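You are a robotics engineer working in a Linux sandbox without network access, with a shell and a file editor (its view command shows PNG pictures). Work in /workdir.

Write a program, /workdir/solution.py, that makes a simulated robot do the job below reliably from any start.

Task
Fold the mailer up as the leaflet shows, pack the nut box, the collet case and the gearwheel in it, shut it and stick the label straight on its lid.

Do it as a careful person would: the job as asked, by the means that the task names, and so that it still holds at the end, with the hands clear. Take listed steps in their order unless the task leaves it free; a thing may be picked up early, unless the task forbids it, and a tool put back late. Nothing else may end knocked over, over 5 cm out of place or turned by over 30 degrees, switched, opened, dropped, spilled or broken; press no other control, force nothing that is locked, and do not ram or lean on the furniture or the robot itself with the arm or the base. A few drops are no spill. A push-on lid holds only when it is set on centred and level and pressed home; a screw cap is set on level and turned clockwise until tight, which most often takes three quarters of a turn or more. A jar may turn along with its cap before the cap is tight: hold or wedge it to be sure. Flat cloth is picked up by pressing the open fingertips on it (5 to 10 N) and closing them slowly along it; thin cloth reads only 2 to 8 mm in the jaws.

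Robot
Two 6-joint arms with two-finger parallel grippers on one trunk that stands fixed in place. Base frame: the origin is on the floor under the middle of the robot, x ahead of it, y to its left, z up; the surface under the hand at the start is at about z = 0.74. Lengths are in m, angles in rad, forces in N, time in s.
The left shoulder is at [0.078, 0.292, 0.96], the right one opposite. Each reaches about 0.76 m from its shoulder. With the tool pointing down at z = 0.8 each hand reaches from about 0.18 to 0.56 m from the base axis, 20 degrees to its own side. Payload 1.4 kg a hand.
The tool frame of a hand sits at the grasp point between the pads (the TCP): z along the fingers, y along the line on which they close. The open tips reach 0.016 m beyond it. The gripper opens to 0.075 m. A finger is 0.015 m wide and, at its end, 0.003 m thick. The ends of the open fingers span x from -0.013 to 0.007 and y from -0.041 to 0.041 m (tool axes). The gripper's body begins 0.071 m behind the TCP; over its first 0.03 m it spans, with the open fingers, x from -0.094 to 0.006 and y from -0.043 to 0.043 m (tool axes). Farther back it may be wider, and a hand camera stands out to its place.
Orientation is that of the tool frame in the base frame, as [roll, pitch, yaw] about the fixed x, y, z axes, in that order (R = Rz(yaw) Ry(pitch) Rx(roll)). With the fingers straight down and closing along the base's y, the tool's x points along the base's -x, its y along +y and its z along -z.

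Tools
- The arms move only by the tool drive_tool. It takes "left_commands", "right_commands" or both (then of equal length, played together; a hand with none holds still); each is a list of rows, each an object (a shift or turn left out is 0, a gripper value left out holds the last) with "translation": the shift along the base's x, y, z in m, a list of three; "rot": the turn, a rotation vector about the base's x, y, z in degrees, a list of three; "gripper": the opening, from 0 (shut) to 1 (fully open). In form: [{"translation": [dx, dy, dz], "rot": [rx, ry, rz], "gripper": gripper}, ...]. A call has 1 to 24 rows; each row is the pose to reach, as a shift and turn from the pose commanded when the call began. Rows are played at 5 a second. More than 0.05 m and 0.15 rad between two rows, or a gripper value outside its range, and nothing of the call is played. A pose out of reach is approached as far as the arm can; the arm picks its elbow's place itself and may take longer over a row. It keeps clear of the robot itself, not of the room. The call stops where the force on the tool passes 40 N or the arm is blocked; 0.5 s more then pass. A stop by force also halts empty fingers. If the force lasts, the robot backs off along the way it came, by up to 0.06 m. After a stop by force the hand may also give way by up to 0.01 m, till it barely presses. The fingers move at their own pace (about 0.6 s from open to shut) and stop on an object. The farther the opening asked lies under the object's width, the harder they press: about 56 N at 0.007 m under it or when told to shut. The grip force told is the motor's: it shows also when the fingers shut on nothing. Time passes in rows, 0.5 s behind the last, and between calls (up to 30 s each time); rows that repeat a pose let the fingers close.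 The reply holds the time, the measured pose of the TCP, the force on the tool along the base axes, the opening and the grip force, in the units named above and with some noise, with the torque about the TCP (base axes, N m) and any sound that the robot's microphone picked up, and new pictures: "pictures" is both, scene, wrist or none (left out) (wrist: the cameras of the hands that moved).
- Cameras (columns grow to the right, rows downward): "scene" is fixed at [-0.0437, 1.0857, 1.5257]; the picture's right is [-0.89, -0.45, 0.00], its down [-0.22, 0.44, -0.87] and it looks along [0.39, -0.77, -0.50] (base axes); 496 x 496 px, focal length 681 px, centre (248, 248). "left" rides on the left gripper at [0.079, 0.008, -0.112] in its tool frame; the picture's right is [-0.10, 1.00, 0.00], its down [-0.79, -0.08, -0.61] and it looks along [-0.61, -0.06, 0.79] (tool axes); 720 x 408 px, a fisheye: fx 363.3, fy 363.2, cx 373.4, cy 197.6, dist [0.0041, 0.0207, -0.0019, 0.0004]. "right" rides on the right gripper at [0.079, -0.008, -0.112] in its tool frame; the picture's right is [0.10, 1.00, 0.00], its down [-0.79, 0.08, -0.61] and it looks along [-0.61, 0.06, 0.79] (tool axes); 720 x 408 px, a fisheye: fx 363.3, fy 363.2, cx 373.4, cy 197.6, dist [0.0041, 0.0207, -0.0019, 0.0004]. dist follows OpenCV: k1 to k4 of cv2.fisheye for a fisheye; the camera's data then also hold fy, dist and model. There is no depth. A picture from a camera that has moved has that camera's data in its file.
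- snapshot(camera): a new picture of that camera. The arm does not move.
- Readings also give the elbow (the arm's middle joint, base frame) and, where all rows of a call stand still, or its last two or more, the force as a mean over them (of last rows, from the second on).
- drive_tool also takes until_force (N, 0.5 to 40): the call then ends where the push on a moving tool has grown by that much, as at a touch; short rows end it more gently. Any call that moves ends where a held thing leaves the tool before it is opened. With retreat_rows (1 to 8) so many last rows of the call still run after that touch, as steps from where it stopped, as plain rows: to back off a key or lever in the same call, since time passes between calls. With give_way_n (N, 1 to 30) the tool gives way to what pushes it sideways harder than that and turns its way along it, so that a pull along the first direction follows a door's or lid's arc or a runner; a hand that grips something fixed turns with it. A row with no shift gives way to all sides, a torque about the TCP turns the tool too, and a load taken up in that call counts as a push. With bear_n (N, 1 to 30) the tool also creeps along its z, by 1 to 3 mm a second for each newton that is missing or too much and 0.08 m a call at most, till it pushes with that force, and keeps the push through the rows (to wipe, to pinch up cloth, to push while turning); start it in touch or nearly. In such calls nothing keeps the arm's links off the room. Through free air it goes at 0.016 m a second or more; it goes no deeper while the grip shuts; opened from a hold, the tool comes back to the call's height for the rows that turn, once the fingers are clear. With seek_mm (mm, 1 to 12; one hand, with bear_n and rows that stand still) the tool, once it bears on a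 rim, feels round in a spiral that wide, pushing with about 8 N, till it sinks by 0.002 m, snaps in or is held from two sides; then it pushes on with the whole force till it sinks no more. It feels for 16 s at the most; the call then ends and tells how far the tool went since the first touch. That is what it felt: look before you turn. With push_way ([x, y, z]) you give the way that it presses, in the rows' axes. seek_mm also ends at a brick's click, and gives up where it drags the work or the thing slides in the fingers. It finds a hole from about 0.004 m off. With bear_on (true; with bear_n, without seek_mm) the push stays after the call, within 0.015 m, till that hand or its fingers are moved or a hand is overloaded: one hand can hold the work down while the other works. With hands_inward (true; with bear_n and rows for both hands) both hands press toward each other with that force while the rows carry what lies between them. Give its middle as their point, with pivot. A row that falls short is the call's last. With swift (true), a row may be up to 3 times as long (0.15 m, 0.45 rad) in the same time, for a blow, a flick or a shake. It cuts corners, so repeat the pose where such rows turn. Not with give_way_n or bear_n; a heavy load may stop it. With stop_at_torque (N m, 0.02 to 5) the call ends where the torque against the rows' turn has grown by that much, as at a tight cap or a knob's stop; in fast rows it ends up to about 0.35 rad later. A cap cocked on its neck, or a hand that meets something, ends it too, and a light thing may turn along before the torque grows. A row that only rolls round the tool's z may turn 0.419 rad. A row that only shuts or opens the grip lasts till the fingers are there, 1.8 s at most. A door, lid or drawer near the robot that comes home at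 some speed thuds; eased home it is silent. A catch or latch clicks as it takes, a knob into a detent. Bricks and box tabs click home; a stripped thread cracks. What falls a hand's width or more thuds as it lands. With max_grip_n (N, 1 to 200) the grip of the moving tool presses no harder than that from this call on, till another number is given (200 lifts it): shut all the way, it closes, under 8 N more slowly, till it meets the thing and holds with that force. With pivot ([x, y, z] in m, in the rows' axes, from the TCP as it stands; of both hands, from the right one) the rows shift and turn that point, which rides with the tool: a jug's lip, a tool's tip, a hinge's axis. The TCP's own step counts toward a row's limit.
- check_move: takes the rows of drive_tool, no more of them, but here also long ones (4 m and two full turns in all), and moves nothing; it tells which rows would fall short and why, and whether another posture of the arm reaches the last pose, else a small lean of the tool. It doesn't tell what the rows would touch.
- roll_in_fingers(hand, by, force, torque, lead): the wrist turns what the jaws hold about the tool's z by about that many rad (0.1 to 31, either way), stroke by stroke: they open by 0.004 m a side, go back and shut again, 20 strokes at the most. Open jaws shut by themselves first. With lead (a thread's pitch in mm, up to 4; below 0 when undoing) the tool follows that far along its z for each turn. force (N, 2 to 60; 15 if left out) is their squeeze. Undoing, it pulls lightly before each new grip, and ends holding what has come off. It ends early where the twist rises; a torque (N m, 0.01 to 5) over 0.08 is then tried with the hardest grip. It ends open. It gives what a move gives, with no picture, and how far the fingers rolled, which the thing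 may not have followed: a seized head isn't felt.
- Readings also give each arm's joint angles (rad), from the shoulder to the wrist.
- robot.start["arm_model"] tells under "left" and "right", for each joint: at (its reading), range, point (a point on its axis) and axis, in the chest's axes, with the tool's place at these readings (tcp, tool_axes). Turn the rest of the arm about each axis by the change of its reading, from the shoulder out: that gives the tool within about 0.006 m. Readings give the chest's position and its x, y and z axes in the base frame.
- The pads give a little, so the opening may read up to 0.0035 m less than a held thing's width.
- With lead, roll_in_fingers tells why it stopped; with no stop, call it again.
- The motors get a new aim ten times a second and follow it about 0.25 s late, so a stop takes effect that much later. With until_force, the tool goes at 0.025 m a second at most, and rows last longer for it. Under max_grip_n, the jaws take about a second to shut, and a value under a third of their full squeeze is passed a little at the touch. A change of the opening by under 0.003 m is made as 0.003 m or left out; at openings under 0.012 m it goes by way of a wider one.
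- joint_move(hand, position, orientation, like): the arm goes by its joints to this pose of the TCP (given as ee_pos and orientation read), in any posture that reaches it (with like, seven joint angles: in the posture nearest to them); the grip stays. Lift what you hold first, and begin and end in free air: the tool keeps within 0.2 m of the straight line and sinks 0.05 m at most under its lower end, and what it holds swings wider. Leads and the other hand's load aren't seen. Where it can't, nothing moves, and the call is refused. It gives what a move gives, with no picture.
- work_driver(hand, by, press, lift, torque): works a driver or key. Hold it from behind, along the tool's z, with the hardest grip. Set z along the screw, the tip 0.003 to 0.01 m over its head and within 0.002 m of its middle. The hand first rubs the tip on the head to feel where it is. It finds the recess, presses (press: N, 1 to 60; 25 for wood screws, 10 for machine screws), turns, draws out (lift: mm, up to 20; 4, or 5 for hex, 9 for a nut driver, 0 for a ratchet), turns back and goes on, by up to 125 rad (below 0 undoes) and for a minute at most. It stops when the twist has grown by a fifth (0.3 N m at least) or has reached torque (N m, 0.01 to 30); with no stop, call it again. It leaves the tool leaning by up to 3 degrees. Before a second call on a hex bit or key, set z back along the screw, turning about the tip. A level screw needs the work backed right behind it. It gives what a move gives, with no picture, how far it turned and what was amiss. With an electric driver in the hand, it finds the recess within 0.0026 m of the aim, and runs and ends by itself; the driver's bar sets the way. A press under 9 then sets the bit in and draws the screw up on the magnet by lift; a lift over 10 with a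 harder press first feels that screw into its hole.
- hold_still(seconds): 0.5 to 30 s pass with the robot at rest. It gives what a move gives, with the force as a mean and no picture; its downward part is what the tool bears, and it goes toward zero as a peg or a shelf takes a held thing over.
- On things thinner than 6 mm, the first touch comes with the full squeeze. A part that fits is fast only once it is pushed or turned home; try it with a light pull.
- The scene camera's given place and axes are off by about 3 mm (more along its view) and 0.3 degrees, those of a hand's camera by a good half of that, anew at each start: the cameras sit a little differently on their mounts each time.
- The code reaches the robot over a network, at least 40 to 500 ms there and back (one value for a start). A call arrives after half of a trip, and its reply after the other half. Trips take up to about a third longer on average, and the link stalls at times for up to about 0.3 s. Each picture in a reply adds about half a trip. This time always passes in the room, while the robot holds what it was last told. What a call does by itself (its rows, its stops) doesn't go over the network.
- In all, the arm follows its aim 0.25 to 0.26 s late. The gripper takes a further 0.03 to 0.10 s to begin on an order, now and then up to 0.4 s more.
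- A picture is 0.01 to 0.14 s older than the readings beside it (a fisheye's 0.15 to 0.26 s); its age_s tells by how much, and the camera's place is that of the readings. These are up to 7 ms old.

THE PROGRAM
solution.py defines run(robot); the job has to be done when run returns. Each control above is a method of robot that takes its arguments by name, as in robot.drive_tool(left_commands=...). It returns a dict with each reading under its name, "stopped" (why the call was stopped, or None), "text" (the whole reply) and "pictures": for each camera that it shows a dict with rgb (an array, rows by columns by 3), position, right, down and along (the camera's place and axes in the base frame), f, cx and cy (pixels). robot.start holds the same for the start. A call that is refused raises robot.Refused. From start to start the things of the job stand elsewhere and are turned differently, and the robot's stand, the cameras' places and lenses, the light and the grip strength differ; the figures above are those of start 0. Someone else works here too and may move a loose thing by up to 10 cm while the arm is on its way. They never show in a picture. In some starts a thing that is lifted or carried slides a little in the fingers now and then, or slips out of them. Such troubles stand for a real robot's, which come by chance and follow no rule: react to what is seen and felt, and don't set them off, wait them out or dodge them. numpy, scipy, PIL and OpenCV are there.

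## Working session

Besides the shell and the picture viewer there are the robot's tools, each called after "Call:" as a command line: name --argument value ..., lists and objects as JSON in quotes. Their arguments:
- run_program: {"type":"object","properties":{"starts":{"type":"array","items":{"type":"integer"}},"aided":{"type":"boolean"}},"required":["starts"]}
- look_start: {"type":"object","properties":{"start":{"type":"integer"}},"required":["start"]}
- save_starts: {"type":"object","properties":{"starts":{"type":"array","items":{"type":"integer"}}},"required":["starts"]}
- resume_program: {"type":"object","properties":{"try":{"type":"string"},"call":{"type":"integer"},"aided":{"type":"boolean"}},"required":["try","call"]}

Start 0 reads:
clock: 0.0
left_ee_pos: [0.2777, 0.1856, 1.0236]
left_orientation: [-3.14, -0.002, -3.14]
left_wrist_force: [-0.3, 0.2, 0.0]
left_moment: [-0.04, 0.03, -0.01]
left_opening: 0.0749
left_gripper_force: 0.0
left_joint angles: [0.41, 0.063, 0.0, 1.587, 1.492, 1.569, 0.412]
left_elbow: [0.0941, 0.285, 1.2228]
right_ee_pos: [0.3177, -0.0998, 0.9647]
right_orientation: [3.136, -0.004, -3.14]
right_wrist_force: [-0.2, -0.4, 0.3]
right_moment: [-0.01, 0.03, 0.03]
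right_opening: 0.0749
right_gripper_force: 0.0
right_joint angles: [0.583, 0.347, 0.0, 1.477, 1.318, 1.566, 0.581]
right_elbow: [0.152, -0.2391, 1.2079]
chest position: [-0.0, -0.0001, 0.9601]
chest axes: [[1.0, 0.0, 0.0], [0.0, 1.0, 0.0], [0.0, 0.0, 1.0]]
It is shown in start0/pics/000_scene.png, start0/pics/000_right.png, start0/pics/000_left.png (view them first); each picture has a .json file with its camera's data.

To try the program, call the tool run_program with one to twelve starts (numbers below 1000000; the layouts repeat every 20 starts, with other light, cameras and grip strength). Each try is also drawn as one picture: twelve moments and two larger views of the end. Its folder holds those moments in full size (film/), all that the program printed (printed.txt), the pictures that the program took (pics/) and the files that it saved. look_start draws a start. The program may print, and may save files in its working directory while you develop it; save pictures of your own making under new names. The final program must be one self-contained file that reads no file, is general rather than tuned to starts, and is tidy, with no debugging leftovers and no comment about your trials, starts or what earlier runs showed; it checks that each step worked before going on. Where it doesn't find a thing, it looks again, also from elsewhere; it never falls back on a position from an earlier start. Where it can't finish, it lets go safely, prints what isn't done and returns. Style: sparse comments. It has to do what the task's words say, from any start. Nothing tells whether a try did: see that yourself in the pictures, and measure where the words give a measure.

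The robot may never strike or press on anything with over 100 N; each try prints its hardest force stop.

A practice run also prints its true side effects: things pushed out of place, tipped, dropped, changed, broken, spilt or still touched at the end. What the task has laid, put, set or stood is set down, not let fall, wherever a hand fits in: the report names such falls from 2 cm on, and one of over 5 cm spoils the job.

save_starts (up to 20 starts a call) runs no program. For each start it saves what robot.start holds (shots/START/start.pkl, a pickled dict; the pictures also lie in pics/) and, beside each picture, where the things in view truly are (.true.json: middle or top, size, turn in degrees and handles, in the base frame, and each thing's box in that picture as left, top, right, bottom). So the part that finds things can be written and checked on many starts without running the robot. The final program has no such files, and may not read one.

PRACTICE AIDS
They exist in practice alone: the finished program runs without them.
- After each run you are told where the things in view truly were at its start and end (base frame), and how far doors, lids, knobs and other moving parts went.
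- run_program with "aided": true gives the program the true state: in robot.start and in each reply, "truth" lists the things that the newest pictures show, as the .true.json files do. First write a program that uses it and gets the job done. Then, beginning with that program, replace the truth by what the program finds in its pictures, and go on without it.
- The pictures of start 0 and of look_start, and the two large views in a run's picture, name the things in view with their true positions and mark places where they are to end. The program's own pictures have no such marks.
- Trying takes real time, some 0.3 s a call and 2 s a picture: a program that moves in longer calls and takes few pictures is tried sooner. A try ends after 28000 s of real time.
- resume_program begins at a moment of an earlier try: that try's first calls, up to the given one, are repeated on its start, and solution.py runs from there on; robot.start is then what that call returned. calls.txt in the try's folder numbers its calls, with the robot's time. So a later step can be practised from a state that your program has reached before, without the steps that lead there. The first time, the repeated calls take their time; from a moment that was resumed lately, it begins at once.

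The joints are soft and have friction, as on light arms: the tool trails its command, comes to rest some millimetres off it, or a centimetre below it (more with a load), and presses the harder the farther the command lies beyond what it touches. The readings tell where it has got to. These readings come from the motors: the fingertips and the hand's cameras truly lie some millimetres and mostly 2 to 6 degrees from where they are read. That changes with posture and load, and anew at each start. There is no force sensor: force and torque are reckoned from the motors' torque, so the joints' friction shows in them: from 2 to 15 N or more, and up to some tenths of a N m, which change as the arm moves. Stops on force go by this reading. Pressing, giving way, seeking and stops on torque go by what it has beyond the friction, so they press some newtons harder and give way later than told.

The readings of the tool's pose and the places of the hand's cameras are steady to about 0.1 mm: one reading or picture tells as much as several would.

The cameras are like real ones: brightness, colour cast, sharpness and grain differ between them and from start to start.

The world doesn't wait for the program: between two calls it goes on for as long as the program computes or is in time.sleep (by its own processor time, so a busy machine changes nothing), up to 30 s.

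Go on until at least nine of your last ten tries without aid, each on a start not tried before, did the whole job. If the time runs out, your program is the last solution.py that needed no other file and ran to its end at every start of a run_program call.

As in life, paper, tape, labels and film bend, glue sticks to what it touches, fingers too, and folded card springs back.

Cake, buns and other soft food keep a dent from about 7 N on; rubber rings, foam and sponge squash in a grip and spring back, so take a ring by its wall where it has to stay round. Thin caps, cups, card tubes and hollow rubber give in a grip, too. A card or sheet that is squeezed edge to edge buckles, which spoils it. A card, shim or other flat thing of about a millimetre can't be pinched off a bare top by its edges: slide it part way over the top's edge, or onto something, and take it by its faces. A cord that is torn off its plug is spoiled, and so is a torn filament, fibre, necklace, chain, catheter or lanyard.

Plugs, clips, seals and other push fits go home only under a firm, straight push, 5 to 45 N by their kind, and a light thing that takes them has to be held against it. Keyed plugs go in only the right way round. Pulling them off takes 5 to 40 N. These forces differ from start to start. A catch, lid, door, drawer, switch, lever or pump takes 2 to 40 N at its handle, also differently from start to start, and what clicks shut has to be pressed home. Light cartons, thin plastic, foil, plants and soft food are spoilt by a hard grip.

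```bash
cd /workdir; ls -laR . | head -50; cat start0/pics/*.json; nproc; free -g; python3 -V
```

```text
.:
total 16
drwxr-xr-x  4 agent agent 4096 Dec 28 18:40 .
drwxr-xr-x 22 root  root  4096 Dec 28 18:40 ..
drwxr-xr-x  2 agent agent 4096 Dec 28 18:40 pics
drwxr-xr-x  3 agent agent 4096 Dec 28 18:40 start0

./pics:
total 8
drwxr-xr-x 2 agent agent 4096 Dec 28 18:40 .
drwxr-xr-x 4 agent agent 4096 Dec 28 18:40 ..

./start0:
total 12
drwxr-xr-x 3 agent agent 4096 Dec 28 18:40 .
drwxr-xr-x 4 agent agent 4096 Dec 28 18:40 ..
drwxr-xr-x 2 agent agent 4096 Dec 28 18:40 pics

./start0/pics:
total 1204
drwxr-xr-x 2 agent agent   4096 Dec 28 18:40 .
drwxr-xr-x 3 agent agent   4096 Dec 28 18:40 ..
-rw-r--r-- 1 agent agent    273 Jan  1  1970 000_left.json
-rw-r--r-- 1 agent agent 358228 Jan  1  1970 000_left.png
-rw-r--r-- 1 agent agent    271 Jan  1  1970 000_right.json
-rw-r--r-- 1 agent agent 457076 Jan  1  1970 000_right.png
-rw-r--r-- 1 agent agent    199 Jan  1  1970 000_scene.json
-rw-r--r-- 1 agent agent 391355 Jan  1  1970 000_scene.png
{"position": [0.1983, 0.1937, 1.1366], "right": [0.0954, 0.9954, -0.0022], "down": [0.7885, -0.0742, 0.6105], "along": [0.6076, -0.06, -0.792], "f": 363.3, "cx": 373.4, "cy": 197.6, "fy": 363.2, "dist": [0.0041, 0.0207, -0.0019, 0.0004], "model": "fisheye", "age_s": 0.248}{"position": [0.239, -0.109, 1.0769], "right": [-0.0998, 0.995, 0.0045], "down": [0.789, 0.0764, 0.6096], "along": [0.6063, 0.0643, -0.7926], "f": 363.3, "cx": 373.4, "cy": 197.6, "fy": 363.2, "dist": [0.0041, 0.0207, -0.0019, 0.0004], "model": "fisheye", "age_s": 0.226}{"position": [-0.0437, 1.0857, 1.5257], "right": [-0.8935, -0.449, 0.0], "down": [-0.2235, 0.4448, -0.8673], "along": [0.3894, -0.7749, -0.4978], "f": 681.4, "cx": 248.0, "cy": 248.0, "age_s": 0.124}2
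               total        used        free      shared  buff/cache   available
Mem:               3           0           3           0           0           3
Swap:              0           0           0
Python 3.13.15
```

View /workdir/start0/pics/000_scene.png

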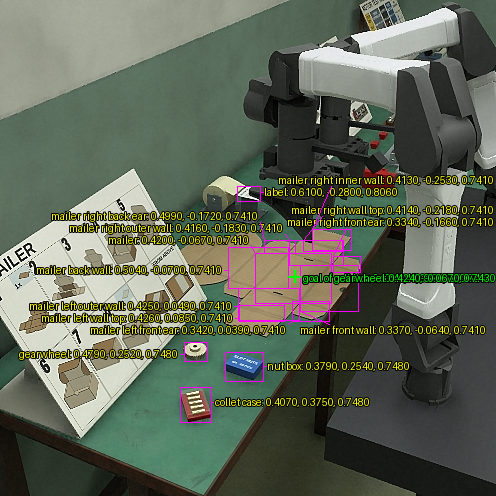

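View /workdir/start0/pics/000_right.png

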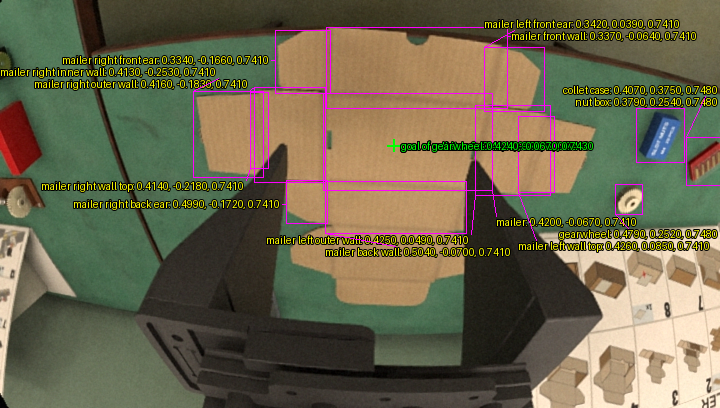

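View /workdir/start0/pics/000_left.png

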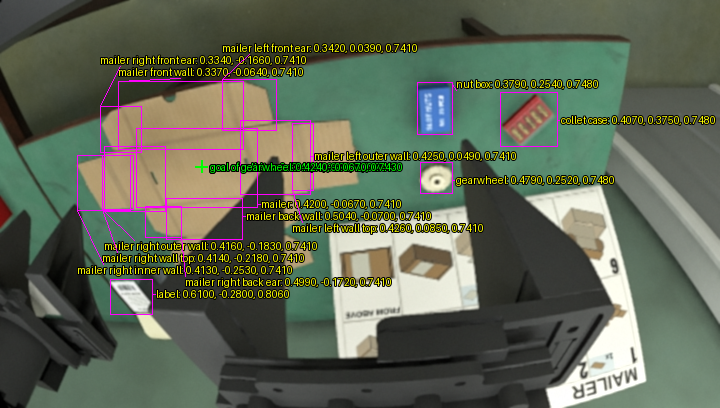

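Call:
save_starts --starts '[0,1,2,3,4,5,6,7,8,9,10,11,12,13,14,15,16,17,18,19]'

```text
shots/0: start.pkl, pics/000_scene.true.json, pics/000_right.true.json, pics/000_left.true.json
shots/1: start.pkl, pics/000_scene.true.json, pics/000_right.true.json, pics/000_left.true.json
shots/2: start.pkl, pics/000_scene.true.json, pics/000_right.true.json, pics/000_left.true.json
shots/3: start.pkl, pics/000_scene.true.json, pics/000_right.true.json, pics/000_left.true.json
shots/4: start.pkl, pics/000_scene.true.json, pics/000_right.true.json, pics/000_left.true.json
shots/5: start.pkl, pics/000_scene.true.json, pics/000_right.true.json, pics/000_left.true.json
shots/6: start.pkl, pics/000_scene.true.json, pics/000_right.true.json, pics/000_left.true.json
shots/7: start.pkl, pics/000_scene.true.json, pics/000_right.true.json, pics/000_left.true.json
shots/8: start.pkl, pics/000_scene.true.json, pics/000_right.true.json, pics/000_left.true.json
shots/9: start.pkl, pics/000_scene.true.json, pics/000_right.true.json, pics/000_left.true.json
shots/10: start.pkl, pics/000_scene.true.json, pics/000_right.true.json, pics/000_left.true.json
shots/11: start.pkl, pics/000_scene.true.json, pics/000_right.true.json, pics/000_left.true.json
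shots/12: start.pkl, pics/000_scene.true.json, pics/000_right.true.json, pics/000_left.true.json
shots/13: start.pkl, pics/000_scene.true.json, pics/000_right.true.json, pics/000_left.true.json
shots/14: start.pkl, pics/000_scene.true.json, pics/000_right.true.json, pics/000_left.true.json
shots/15: start.pkl, pics/000_scene.true.json, pics/000_right.true.json, pics/000_left.true.json
shots/16: start.pkl, pics/000_scene.true.json, pics/000_right.true.json, pics/000_left.true.json
shots/17: start.pkl, pics/000_scene.true.json, pics/000_right.true.json, pics/000_left.true.json
shots/18: start.pkl, pics/000_scene.true.json, pics/000_right.true.json, pics/000_left.true.json
shots/19: start.pkl, pics/000_scene.true.json, pics/000_right.true.json, pics/000_left.true.json
```

```bash
cd /workdir; ls -R shots/0; cat shots/0/pics/000_scene.true.json; echo; python3 -c "
import pickle
d=pickle.load(open('shots/0/start.pkl','rb'))
for k,v in d.items():
    if k=='pictures':
        for c,p in v.items(): print(c,{kk:(vv if kk!='rgb' else vv.shape) for kk,vv in p.items()})
    else: print(k,':',v)
"; pip list 2>/dev/null
```

```text
shots/0:
pics
start.pkl

shots/0/pics:
000_left.json
000_left.png
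000_left.true.json
000_right.json
000_right.png
000_right.true.json
000_scene.json
000_scene.png
000_scene.true.json
{"time_s": 0.0, "things": [{"name": "mailer", "centre": [0.42, -0.067, 0.741], "size": [0.166, 0.103, 0.003], "yaw": -92.0, "tilt": 0, "foot_top_z": [0.74, 0.743], "box": [255, 253, 331, 303]}, {"name": "nut box", "centre": [0.379, 0.254, 0.748], "size": [0.056, 0.036, 0.017], "yaw": 179.0, "tilt": 0, "foot_top_z": [0.74, 0.757], "box": [225, 352, 263, 381]}, {"name": "mailer inside", "top": [0.424, -0.067, 0.743], "size": [0.122, 0.076], "yaw": -92.0}, {"name": "collet case", "centre": [0.407, 0.375, 0.748], "size": [0.06, 0.038, 0.017], "yaw": -47.0, "tilt": 0, "foot_top_z": [0.74, 0.757], "box": [180, 387, 211, 422]}, {"name": "gearwheel", "centre": [0.479, 0.252, 0.748], "size": [0.039, 0.039, 0.017], "yaw": -157.0, "tilt": 0, "foot_top_z": [0.74, 0.757], "box": [184, 342, 207, 361]}, {"name": "label", "centre": [0.61, -0.28, 0.806], "size": [0.06, 0.085, 0.0], "yaw": -90.0, "tilt": 0, "foot_top_z": [0.805, 0.806], "box": [237, 186, 260, 201]}, {"name": "mailer front wall", "centre": [0.337, -0.064, 0.741], "moves": "turns", "axis": [0.04, 1.0, 0.0], "pivot": [0.369, -0.065, 0.741], "now": 0.0, "shut_open": [90.0, 0.0], "box": [300, 265, 358, 311]}, {"name": "mailer right front ear", "centre": [0.334, -0.166, 0.741], "handles": [[0.337, -0.183, 0.741]], "moves": "turns", "axis": [-1.0, 0.04, 0.0], "pivot": [0.332, -0.143, 0.741], "now": -0.0, "shut_open": [90.0, 0.0], "box": [333, 256, 360, 272]}, {"name": "mailer right outer wall", "centre": [0.416, -0.183, 0.741], "moves": "turns", "axis": [-1.0, 0.04, 0.0], "pivot": [0.417, -0.15, 0.741], "now": -0.0, "shut_open": [90.0, 0.0], "box": [289, 240, 343, 265]}, {"name": "mailer left front ear", "centre":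 [0.342, 0.039, 0.741], "handles": [[0.346, 0.056, 0.741]], "moves": "turns", "axis": [1.0, -0.04, 0.0], "pivot": [0.339, 0.016, 0.741], "now": -0.0, "shut_open": [90.0, 0.0], "box": [292, 301, 329, 321]}, {"name": "mailer right wall top", "centre": [0.414, -0.218, 0.741], "moves": "turns", "axis": [-1.0, 0.04, 0.0], "pivot": [0.415, -0.215, 0.741], "now": -0.0, "shut_open": [90.0, 0.0], "box": [303, 240, 342, 251]}, {"name": "mailer right inner wall", "centre": [0.413, -0.253, 0.741], "handles": [[0.412, -0.278, 0.741]], "moves": "turns", "axis": [-1.0, 0.04, 0.0], "pivot": [0.414, -0.222, 0.741], "now": -0.0, "shut_open": [90.0, 0.0], "box": [312, 229, 351, 250]}, {"name": "mailer left outer wall", "centre": [0.425, 0.049, 0.741], "moves": "turns", "axis": [1.0, -0.04, 0.0], "pivot": [0.423, 0.017, 0.741], "now": -0.0, "shut_open": [90.0, 0.0], "box": [238, 288, 299, 320]}, {"name": "mailer back wall", "centre": [0.504, -0.07, 0.741], "moves": "turns", "axis": [-0.04, -1.0, 0.0], "pivot": [0.472, -0.069, 0.741], "now": -0.0, "shut_open": [90.0, 0.0], "box": [228, 247, 288, 288]}, {"name": "mailer right back ear", "centre": [0.499, -0.172, 0.741], "handles": [[0.494, -0.189, 0.741]], "moves": "turns", "axis": [-1.0, 0.04, 0.0], "pivot": [0.502, -0.15, 0.741], "now": 0.0, "shut_open": [90.0, 0.0], "box": [264, 240, 295, 253]}, {"name": "mailer left wall top", "centre": [0.426, 0.085, 0.741], "moves": "turns", "axis": [1.0, -0.04, 0.0], "pivot": [0.426, 0.081, 0.741], "now": -0.0, "shut_open": [90.0, 0.0], "box": [239, 305, 284, 321]}]}
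stopped : None
text : clock: 0.0
left_ee_pos: [0.2777, 0.1856, 1.0236]
left_orientation: [-3.14, -0.002, -3.14]
left_wrist_force: [-0.3, 0.2, 0.0]
left_moment: [-0.04, 0.03, -0.01]
left_opening: 0.0749
left_gripper_force: 0.0
left_joint angles: [0.41, 0.063, 0.0, 1.587, 1.492, 1.569, 0.412]
left_elbow: [0.0941, 0.285, 1.2228]
right_ee_pos: [0.3177, -0.0998, 0.9647]
right_orientation: [3.136, -0.004, -3.14]
right_wrist_force: [-0.2, -0.4, 0.3]
right_moment: [-0.01, 0.03, 0.03]
right_opening: 0.0749
right_gripper_force: 0.0
right_joint angles: [0.583, 0.347, 0.0, 1.477, 1.318, 1.566, 0.581]
right_elbow: [0.152, -0.2391, 1.2079]
chest position: [-0.0, -0.0001, 0.9601]
chest axes: [[1.0, 0.0, 0.0], [0.0, 1.0, 0.0], [0.0, 0.0, 1.0]]
clock : 0.0
left_ee_pos : [0.2777, 0.1856, 1.0236]
left_orientation : [-3.14, -0.002, -3.14]
left_wrist_force : [-0.3, 0.2, 0.0]
left_moment : [-0.04, 0.03, -0.01]
left_opening : 0.0749
left_gripper_force : 0.0
left_joint angles : [0.41, 0.063, 0.0, 1.587, 1.492, 1.569, 0.412]
left_elbow : [0.0941, 0.285, 1.2228]
right_ee_pos : [0.3177, -0.0998, 0.9647]
right_orientation : [3.136, -0.004, -3.14]
right_wrist_force : [-0.2, -0.4, 0.3]
right_moment : [-0.01, 0.03, 0.03]
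right_opening : 0.0749
right_gripper_force : 0.0
right_joint angles : [0.583, 0.347, 0.0, 1.477, 1.318, 1.566, 0.581]
right_elbow : [0.152, -0.2391, 1.2079]
chest position : [-0.0, -0.0001, 0.9601]
chest axes : [[1.0, 0.0, 0.0], [0.0, 1.0, 0.0], [0.0, 0.0, 1.0]]
scene {'position': array([-0.0437,  1.0857,  1.5257]), 'right': array([-0.8935, -0.449 ,  0.    ]), 'down': array([-0.2235,  0.4448, -0.8673]), 'along': array([ 0.3894, -0.7749, -0.4978]), 'f': 681.4, 'cx': 248.0, 'cy': 248.0, 'age_s': 0.124, 'rgb': (496, 496, 3)}
right {'position': array([ 0.239 , -0.109 ,  1.0769]), 'right': array([-0.0998,  0.995 ,  0.0045]), 'down': array([0.789 , 0.0764, 0.6096]), 'along': array([ 0.6063,  0.0643, -0.7926]), 'f': 363.3, 'cx': 373.4, 'cy': 197.6, 'fy': 363.2, 'dist': array([ 0.0041,  0.0207, -0.0019,  0.0004]), 'model': 'fisheye', 'age_s': 0.226, 'rgb': (408, 720, 3)}
left {'position': array([0.1983, 0.1937, 1.1366]), 'right': array([ 0.0954,  0.9954, -0.0022]), 'down': array([ 0.7885, -0.0742,  0.6105]), 'along': array([ 0.6076, -0.06  , -0.792 ]), 'f': 363.3, 'cx': 373.4, 'cy': 197.6, 'fy': 363.2, 'dist': array([ 0.0041,  0.0207, -0.0019,  0.0004]), 'model': 'fisheye', 'age_s': 0.248, 'rgb': (408, 720, 3)}
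arm_model : {'left': {'at': [0.41068, 0.06301, 0.0, 1.5865, 1.49226, 1.56853, 0.41225], 'range': [[-2.58309, 3.01942], [-1.53589, 2.05949], [0.0, 0.0], [0.03491, 3.05433], [-1.53589, 1.53589], [0.03491, 3.10669], [-2.05949, 2.05949]], 'point': [[0.06, 0.3, -0.0409], [0.0783, 0.292, 0.0], [0.0783, 0.292, 0.0], [0.0936, 0.2854, 0.2635], [0.3218, 0.186, 0.304], [0.358, 0.1702, 0.23], [0.3218, 0.1859, 0.1947]], 'axis': [[0.0, 0.0, -1.0], [0.3992, 0.9169, 0.0], [0.0, 0.0, 0.0], [0.3992, 0.9169, 0.0], [0.3992, 0.9169, 0.0], [0.9169, -0.3992, -0.0002], [0.0011, 0.002, 1.0]], 'slides': [False, False, False, False, False, False, False], 'tcp': [0.2776, 0.1856, 0.0638], 'tool_axes': [[-1.0, -0.0016, 0.0011], [-0.0016, 1.0, -0.002], [-0.0011, -0.002, -1.0]]}, 'right': {'at': [0.58381, 0.34767, 0.0, 1.4762, 1.31772, 1.56556, 0.58207], 'range': [[-2.58309, 3.01942], [-1.53589, 2.05949], [0.0, 0.0], [0.03491, 3.05433], [-1.53589, 1.53589], [0.03491, 3.10669], [-2.05949, 2.05949]], 'point': [[0.06, -0.3, -0.0409], [0.0767, -0.289, 0.0], [0.0767, -0.289, 0.0], [0.1517, -0.2394, 0.2482], [0.3622, -0.1004, 0.245], [0.3951, -0.0786, 0.171], [0.3621, -0.1002, 0.1357]], 'axis': [[0.0, 0.0, 1.0], [-0.5512, 0.8344, 0.0], [0.0, 0.0, 0.0], [-0.5512, 0.8344, 0.0], [-0.5512, 0.8344, 0.0], [-0.8344, -0.5512, -0.0001], [-0.0028, 0.0044, -1.0]], 'slides': [False, False, False, False, False, False, False], 'tcp': [0.3177, -0.0997, 0.0048], 'tool_axes': [[-1.0, -0.0017, 0.0028], [-0.0017, 1.0, 0.0044], [-0.0028, 0.0044, -1.0]]}}
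```

```bash
cd /workdir; mkdir -p v; python3 - <<'E'
import cv2,numpy as np
ims=[cv2.imread(f'shots/{s}/pics/000_scene.png') for s in range(20)]
print([i.shape for i in ims])
for k in range(2):
    a=ims[k*10:k*10+10]+[np.zeros_like(ims[0])]*2
    cv2.imwrite(f'v/scenes{k}.png',np.vstack([np.hstack([cv2.resize(x,(496,496)) for x in a[i*4:i*4+4]]) for i in range(3)]))
E
```

```text
[(496, 496, 3), (496, 496, 3), (496, 496, 3), (496, 496, 3), (496, 496, 3), (496, 496, 3), (496, 496, 3), (496, 496, 3), (496, 496, 3), (496, 496, 3), (496, 496, 3), (496, 496, 3), (496, 496, 3), (496, 496, 3), (496, 496, 3), (496, 496, 3), (496, 496, 3), (496, 496, 3), (496, 496, 3), (496, 496, 3)]
```

View /workdir/v/scenes0.png

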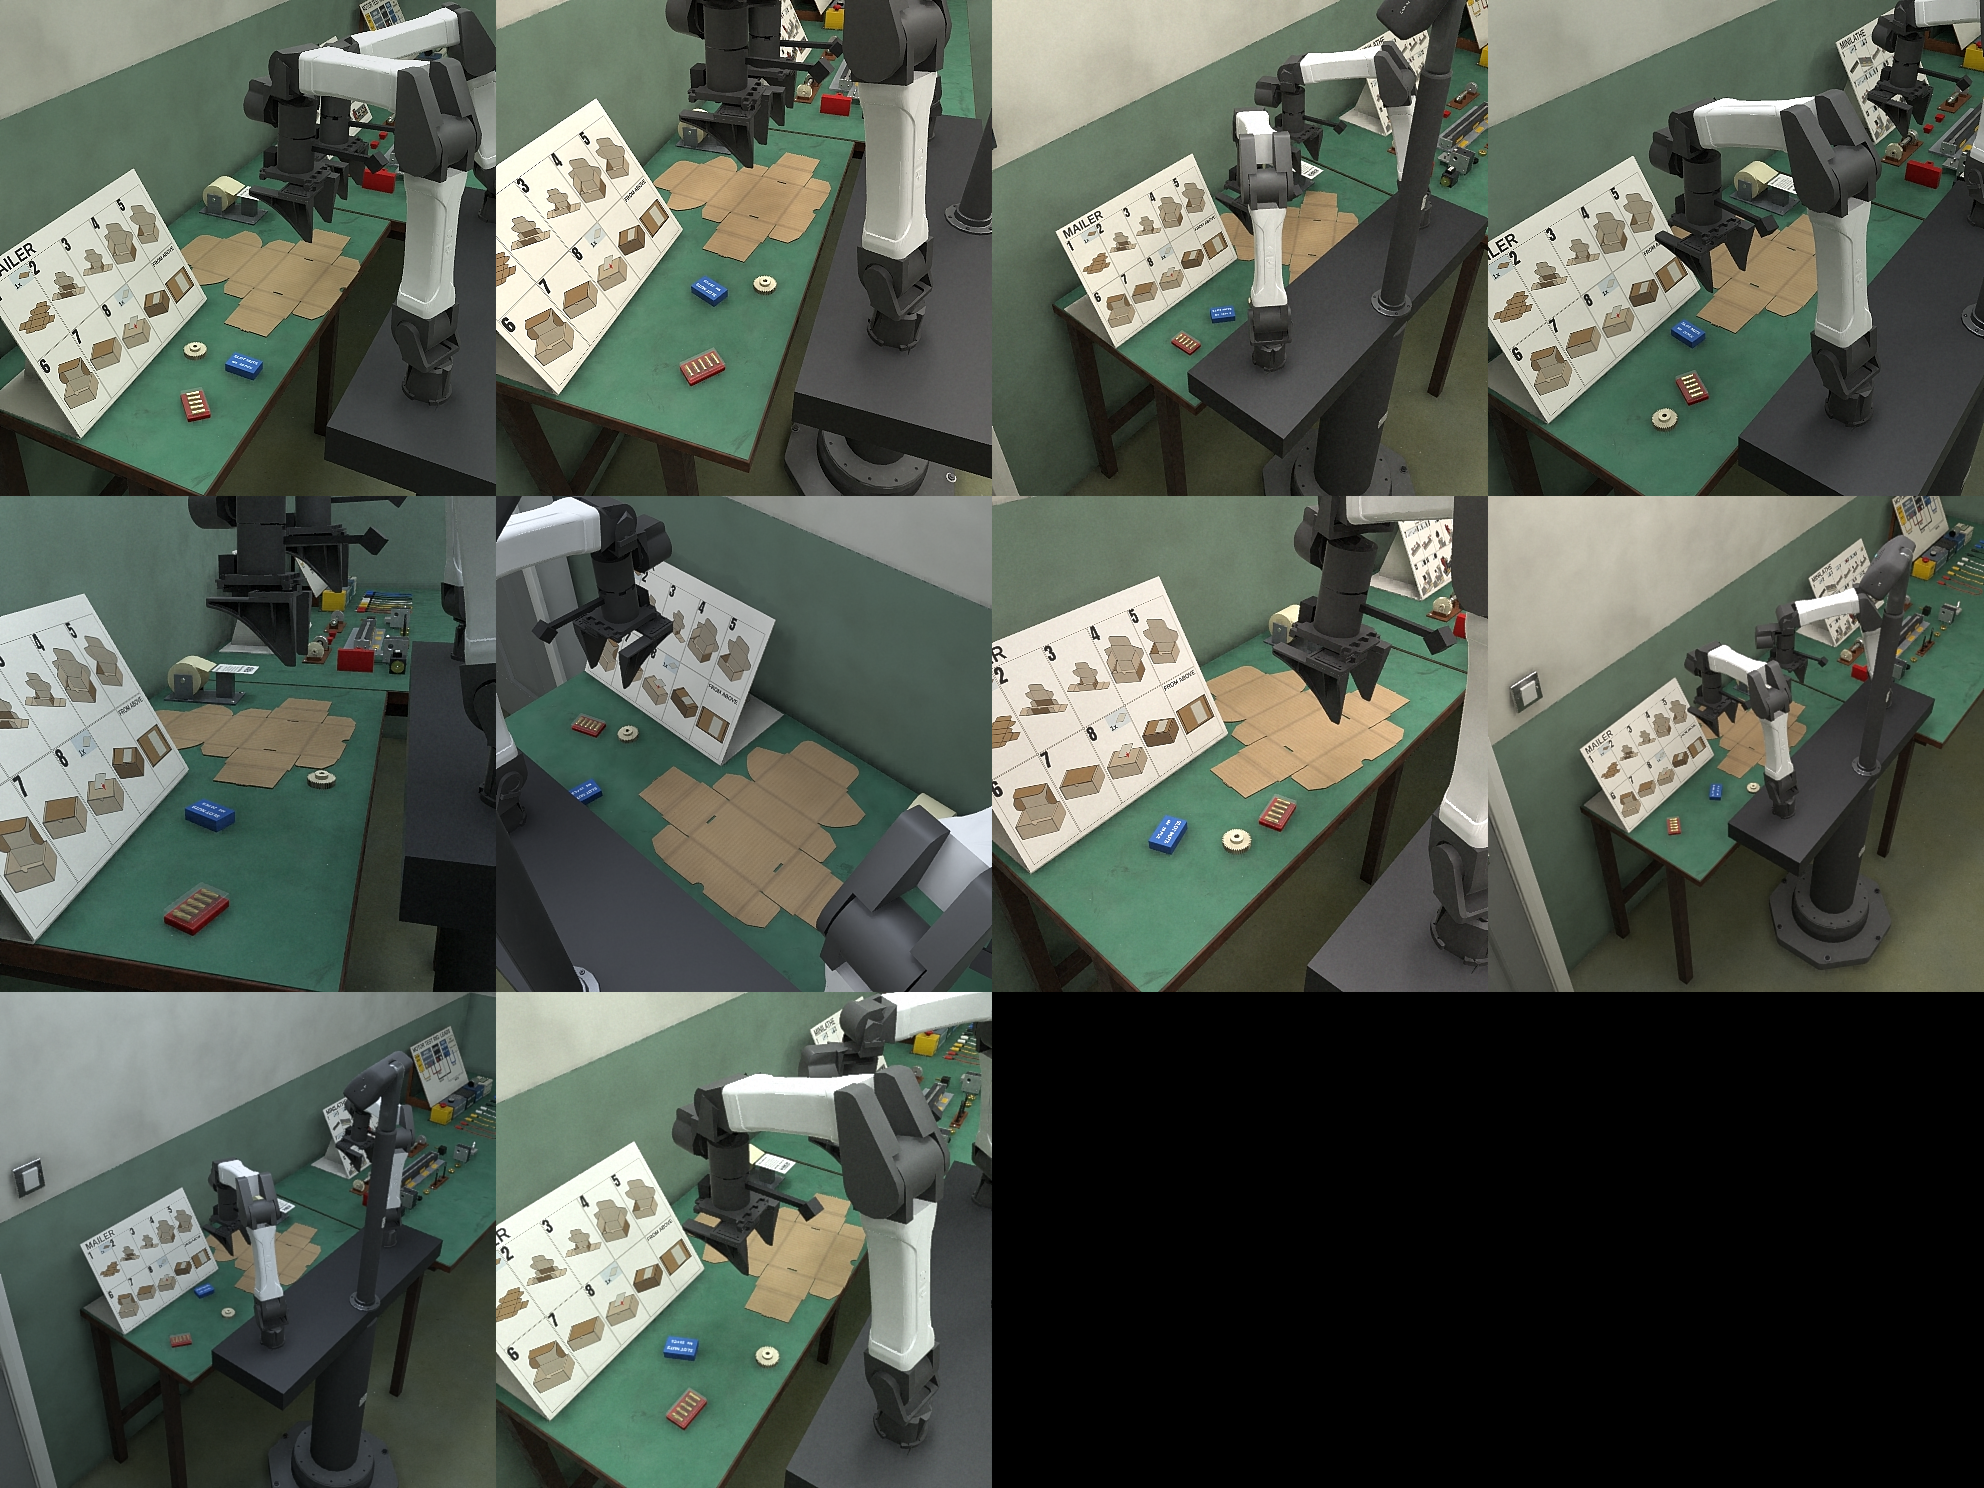

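View /workdir/v/scenes1.png

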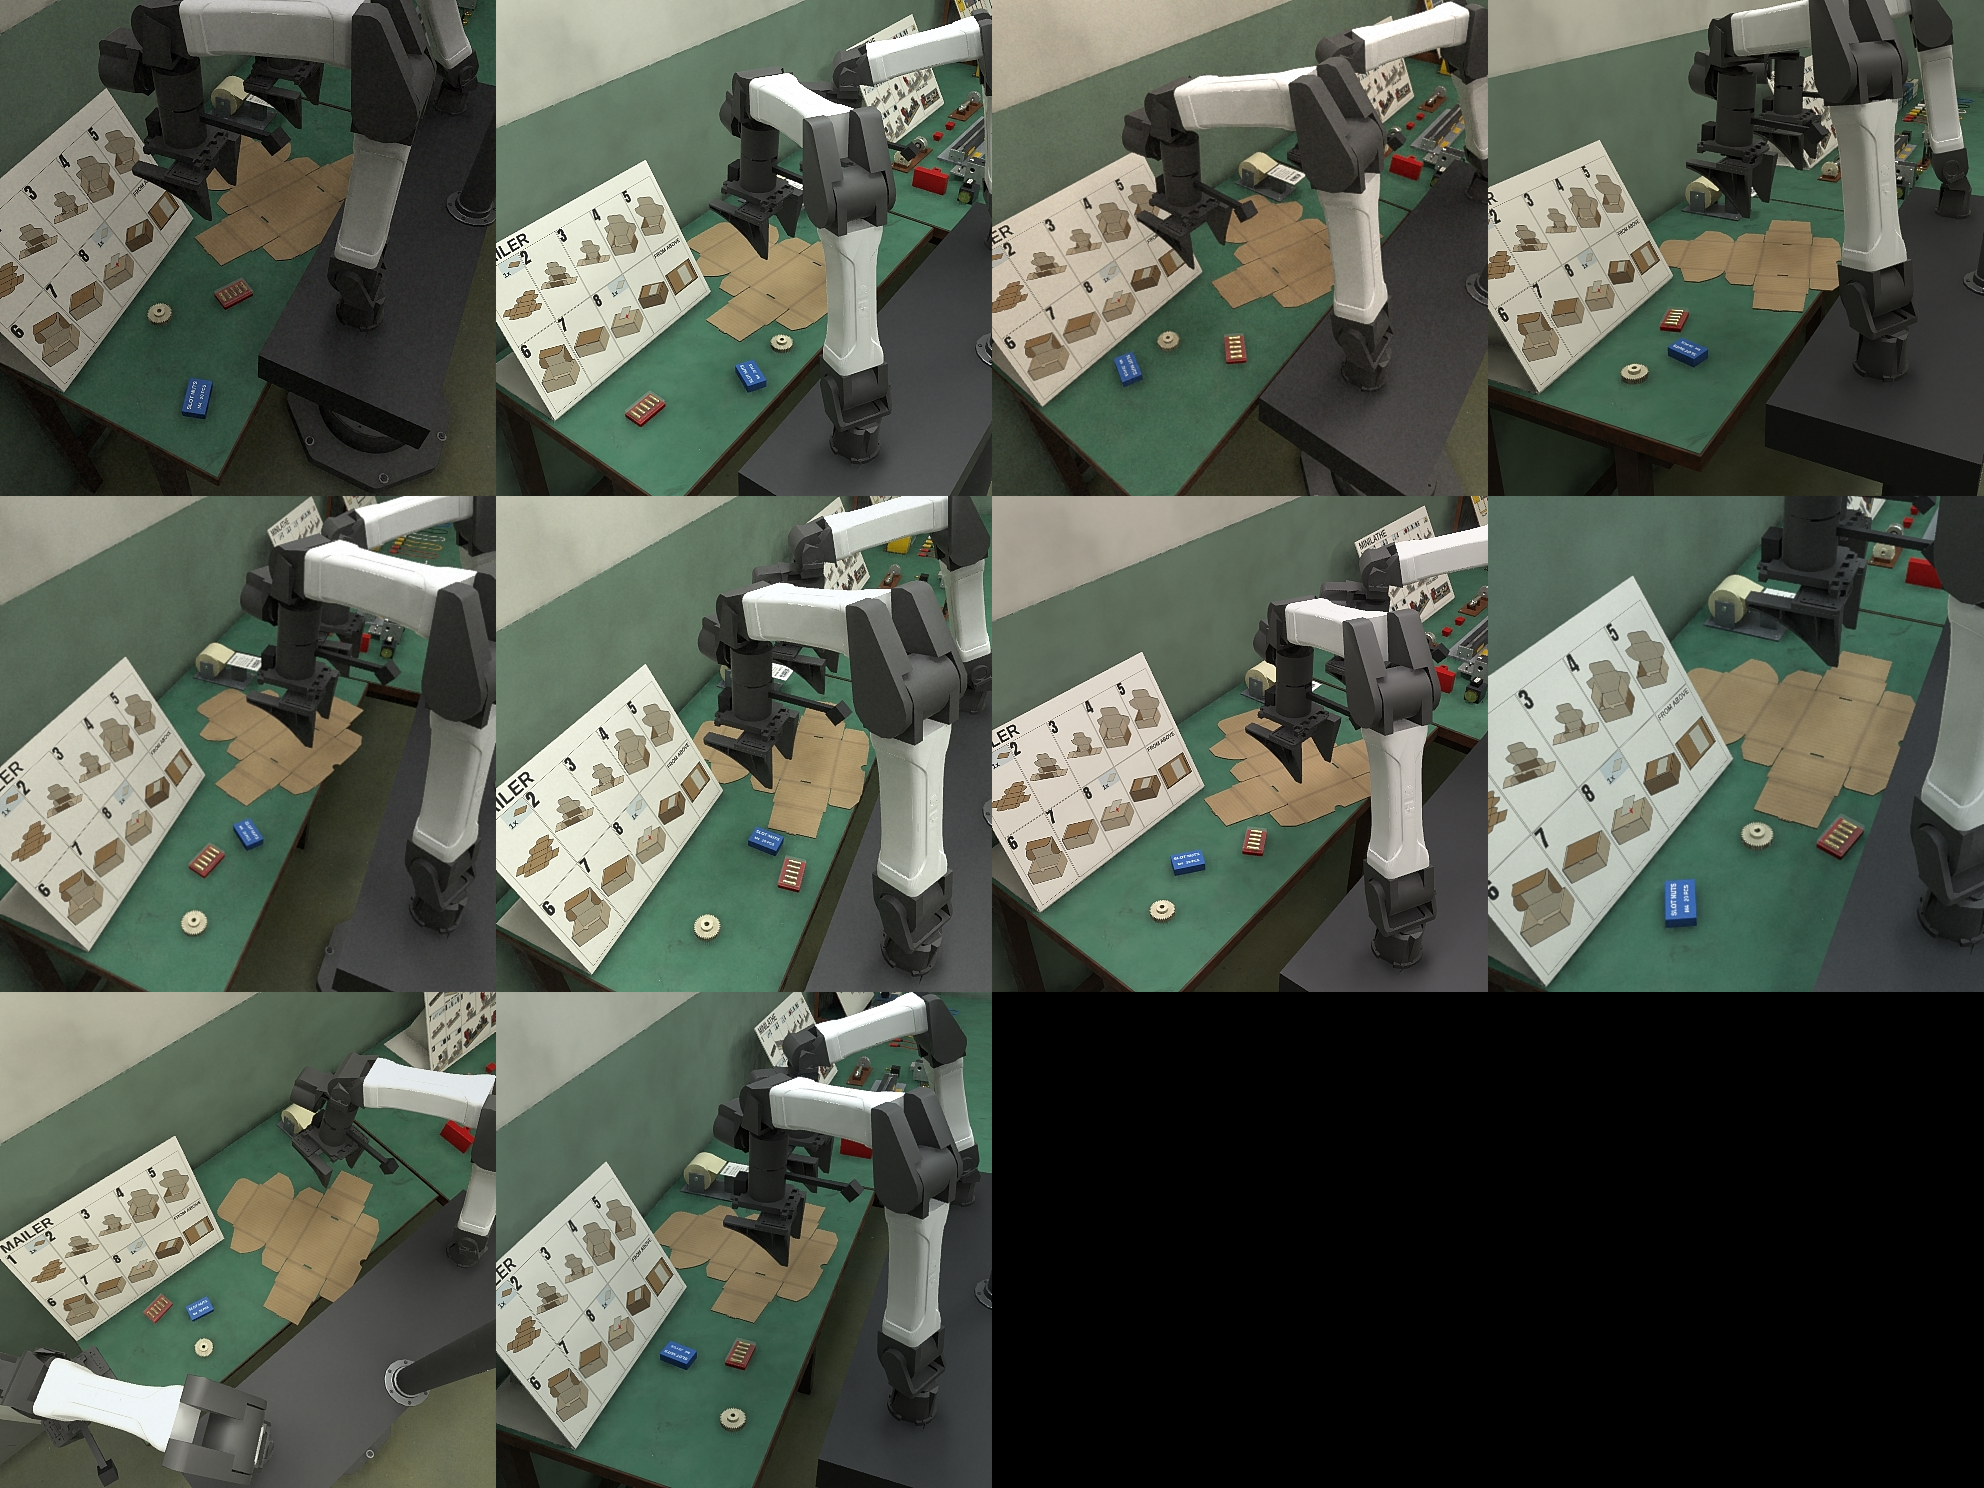

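```bash
cd /workdir; python3 - <<'E'
import cv2,numpy as np
a=cv2.imread('shots/17/pics/000_scene.png')[60:480,0:300]
b=cv2.imread('shots/5/pics/000_scene.png')[160:460,130:430]
cv2.imwrite('v/a.png',np.hstack([cv2.resize(a,(750,1050),interpolation=cv2.INTER_CUBIC),cv2.resize(b,(1050,1050),interpolation=cv2.INTER_CUBIC)]))
import json
T={}
for s in range(20):
    for c in ['scene','left','right']:
        J=json.load(open(f'shots/{s}/pics/000_{c}.true.json'))['things']
        m=[t for t in J if t['name']=='mailer']
        if not m: continue
        m=m[0]
        y=np.radians(m['yaw']+90); R=np.array([[np.cos(y),np.sin(y)],[-np.sin(y),np.cos(y)]])
        for t in J:
            if 'moves' in t:
                f=lambda p: R@(np.array(p[:2])-m['centre'][:2])
                T.setdefault(t['name'],[]).append(np.r_[f(t['centre']),f(t['pivot']),R@np.array(t['axis'][:2]),f(t['handles'][0]) if 'handles' in t else [0,0],t['shut_open']])
np.set_printoptions(suppress=True,precision=4,linewidth=200)
for n,v in T.items(): print(f'{n:28s}',len(v),np.mean(v,0))
E
```

```text
mailer front wall            51 [-0.0838 -0.0001 -0.0517 -0.0001  0.0014  1.0003  0.      0.     90.      0.    ]
mailer right front ear       48 [-0.0827 -0.1026 -0.085  -0.0798 -1.0003  0.0019 -0.079  -0.1194 90.      0.    ]
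mailer right outer wall      48 [-0.0002 -0.116  -0.0002 -0.0834 -1.0003  0.0019  0.      0.     90.      0.    ]
mailer left front ear        51 [-0.0825  0.1027 -0.0847  0.08    1.0009 -0.0013 -0.0787  0.1195 90.      0.    ]
mailer right wall top        42 [-0.0004 -0.1519 -0.0004 -0.1483 -1.0004  0.0028  0.      0.     90.      0.    ]
mailer right inner wall      36 [-0.0008 -0.1866 -0.0005 -0.1551 -1.0006  0.0035 -0.0006 -0.2112 90.      0.    ]
mailer left outer wall       51 [-0.0001  0.1159  0.0001  0.0832  1.0009 -0.0013  0.      0.     90.      0.    ]
mailer back wall             42 [ 0.0842 -0.0001  0.0515 -0.0001 -0.0018 -1.0004  0.      0.     90.      0.    ]
mailer right back ear        36 [ 0.0825 -0.1026  0.0847 -0.08   -1.0002  0.0014  0.0787 -0.1194 90.      0.    ]
mailer left wall top         45 [ 0.      0.1517 -0.      0.1483  1.0005 -0.0006  0.      0.     90.      0.    ]
mailer left back ear         33 [ 0.0823  0.1025  0.0847  0.0799  1.0008  0.0005  0.0786  0.1194 90.      0.    ]
mailer left inner wall       42 [ 0.      0.1866  0.      0.1551  0.9999 -0.0012  0.0001  0.2112 90.      0.    ]
mailer lid                   12 [ 0.1665 -0.0003  0.1165 -0.0003 -0.0025 -0.999   0.      0.     90.      0.    ]
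mailer left lid wing         3 [ 0.1651  0.0964  0.1643  0.0722  1.0028  0.0032  0.1751  0.1211 90.      0.    ]
mailer right lid wing        6 [ 0.1662 -0.0963  0.1641 -0.0732 -0.9998  0.006   0.1752 -0.1211 90.      0.    ]
```

View /workdir/v/a.png

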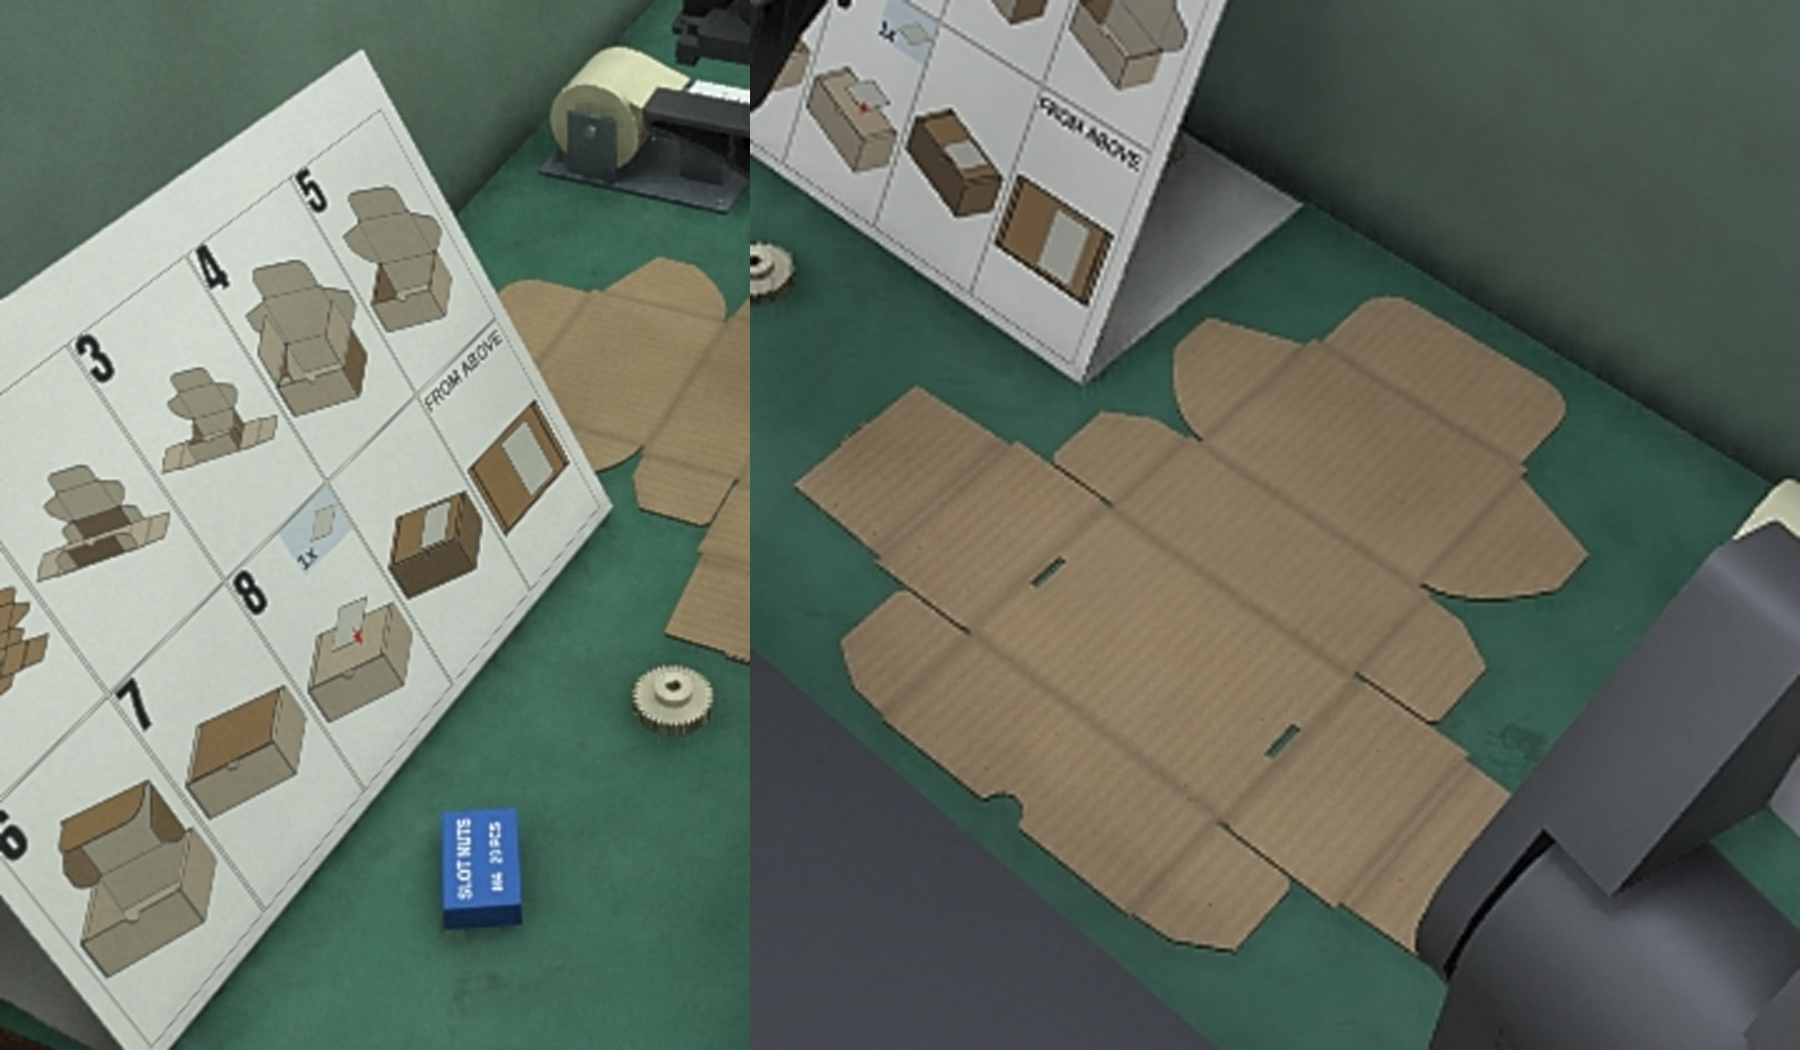

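```bash
mkdir -p /workdir/dev; cd /workdir/dev; cat > kin.py <<'E'
import numpy as np, cv2, math
from scipy.spatial.transform import Rotation as Rot

def rotv(v): return Rot.from_rotvec(np.asarray(v,float)).as_matrix()
def logr(R): return Rot.from_matrix(R).as_rotvec()
def rx(a): return rotv([math.radians(a),0,0])
def ry(a): return rotv([0,math.radians(a),0])
def rz(a): return rotv([0,0,math.radians(a)])
def pose(p,R=None):
    T=np.eye(4); T[:3,3]=p
    if R is not None: T[:3,:3]=R
    return T
def inv(T): return pose(-T[:3,:3].T@T[:3,3],T[:3,:3].T)
DOWN=np.diag([-1.,1.,-1.])
J=[0,1,3,4,5,6]
class Chain:
    def __init__(s,m,chest):
        s.q0=np.array(m['at'])[J]; s.lim=np.array(m['range'])[J]
        s.pt=np.array(m['point'])[J]+chest; s.ax=np.array(m['axis'])[J]
        s.ax/=np.linalg.norm(s.ax,axis=1)[:,None]
        s.T0=pose(np.array(m['tcp'])+chest,Rot.from_matrix(np.array(m['tool_axes']).T).as_matrix())
    def fk(s,q,full=False):
        T=np.eye(4); P=[];A=[]
        for i in range(6):
            P.append(T[:3,:3]@s.pt[i]+T[:3,3]); A.append(T[:3,:3]@s.ax[i])
            R=cv2.Rodrigues(s.ax[i]*(q[i]-s.q0[i]))[0]
            T=T@pose(s.pt[i]-R@s.pt[i],R)
        T=T@s.T0
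        return (T,np.array(P),np.array(A)) if full else T
    def jac(s,q):
        T,P,A=s.fk(q,True)
        return T,np.vstack([np.cross(A,T[:3,3]-P).T,A.T])
    def ik(s,G,q,n=40):
        q=np.array(q,float)
        for _ in range(n):
            T,Jm=s.jac(q)
            e=np.r_[G[:3,3]-T[:3,3],0.2*cv2.Rodrigues(G[:3,:3]@T[:3,:3].T)[0].ravel()]
            if np.linalg.norm(e)<1e-5: break
            Jm[3:]*=0.2
            dq=np.linalg.solve(Jm.T@Jm+1e-5*np.eye(6),Jm.T@e)
            q=np.clip(q+dq/max(1,np.abs(dq).max()/0.4),s.lim[:,0],s.lim[:,1])
        return q,np.linalg.norm(e)
E
cat > base0.py <<'E'
import json,pickle,time
class Bot:
    def __init__(s,robot):
        s.r=robot; s.last=robot.start
        s.cmd={h:s.read(h) for h in('left','right')}
        s.log=[]
    def read(s,h):
        return pose(s.last[h+'_ee_pos'],Rot.from_euler('xyz',s.last[h+'_orientation']).as_matrix())
    def go(s,left=None,right=None,gl=None,gr=None,step=0.03,turn=0.12,hold=0,**kw):
        G={'left':left,'right':right}; g={'left':gl,'right':gr}
        hs=[h for h in G if G[h] is not None or g[h] is not None]
        for h in hs:
            if G[h] is None: G[h]=s.cmd[h]
        n=max(1,max(int(math.ceil(max(np.linalg.norm(G[h][:3,3]-s.cmd[h][:3,3])/step,np.linalg.norm(logr(G[h][:3,:3]@s.cmd[h][:3,:3].T))/turn))) for h in hs))
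        P={}
        for h in hs:
            A=s.cmd[h]; w=logr(G[h][:3,:3]@A[:3,:3].T); d=G[h][:3,3]-A[:3,3]
            P[h]=[pose(A[:3,3]+d*k/n,rotv(w*k/n)@A[:3,:3]) for k in list(range(1,n+1))+[n]*hold]
        return s.path(P,g,**kw)
    def path(s,P,g={},pictures=None,**kw):
        n=len(next(iter(P.values())))
        for i in range(0,n,24):
            a={}
            for h in P:
                A=s.cmd[h]; rows=[]
                for k,T in enumerate(P[h][i:i+24]):
                    row={'translation':(T[:3,3]-A[:3,3]).tolist(),'rot':np.degrees(logr(T[:3,:3]@A[:3,:3].T)).tolist()}
                    if g.get(h) is not None: row['gripper']=float(g[h] if np.isscalar(g[h]) else g[h][i+k])
                    rows.append(row)
                a[h+'_commands']=rows; s.cmd[h]=T
            if pictures and i+24>=n: a['pictures']=pictures
            s.last=s.r.drive_tool(**a,**kw)
            if s.last['stopped']:
                print('STOP',s.last['stopped'])
                for h in P: s.cmd[h]=s.read(h)
                break
        return s.last
    def snap(s,c):
        r=s.r.snapshot(camera=c); s.log.append(r); return r
E
cat > e1.py <<'E'
def run(robot):
    b=Bot(robot)
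    print([k for k in robot.start], dir(robot))
    t=time.time()
    r=b.go(left=pose([0.33,0.3,0.98],ry(-75)@DOWN),right=pose([0.56,-0.22,0.93],ry(-25)@DOWN),hold=2,pictures='both')
    print(r['text']); print([k for k in r]); print(time.time()-t)
    r=b.go(left=pose([0.45,0.2,0.93],ry(-85)@DOWN),right=pose([0.46,-0.28,0.87],ry(-65)@DOWN),hold=2,pictures='wrist')
    print(r['text']); print(time.time()-t)
    r=b.go(left=pose([0.45,0.36,0.93],ry(-85)@DOWN),right=pose([0.55,-0.1,0.87],rz(-60)@ry(-60)@DOWN),hold=2,pictures='wrist')
    print(r['text']); print(time.time()-t)
    r=b.snap('scene'); print(r['text']); print([k for k in r]); print(r.get('truth'))
    r=b.go(left=pose([0.38,0.15,1.0],ry(-20)@DOWN),right=pose([0.5,-0.07,0.97],ry(-35)@DOWN),hold=2,pictures='wrist')
    print(r['text']); print(time.time()-t)
    r=robot.check_move(left_commands=[{'translation':[0,0,-0.1]},{'translation':[0.5,0,-0.1]}]); print(r)
E
cat kin.py base0.py e1.py > ../solution.py
```

```text
(no output)
```

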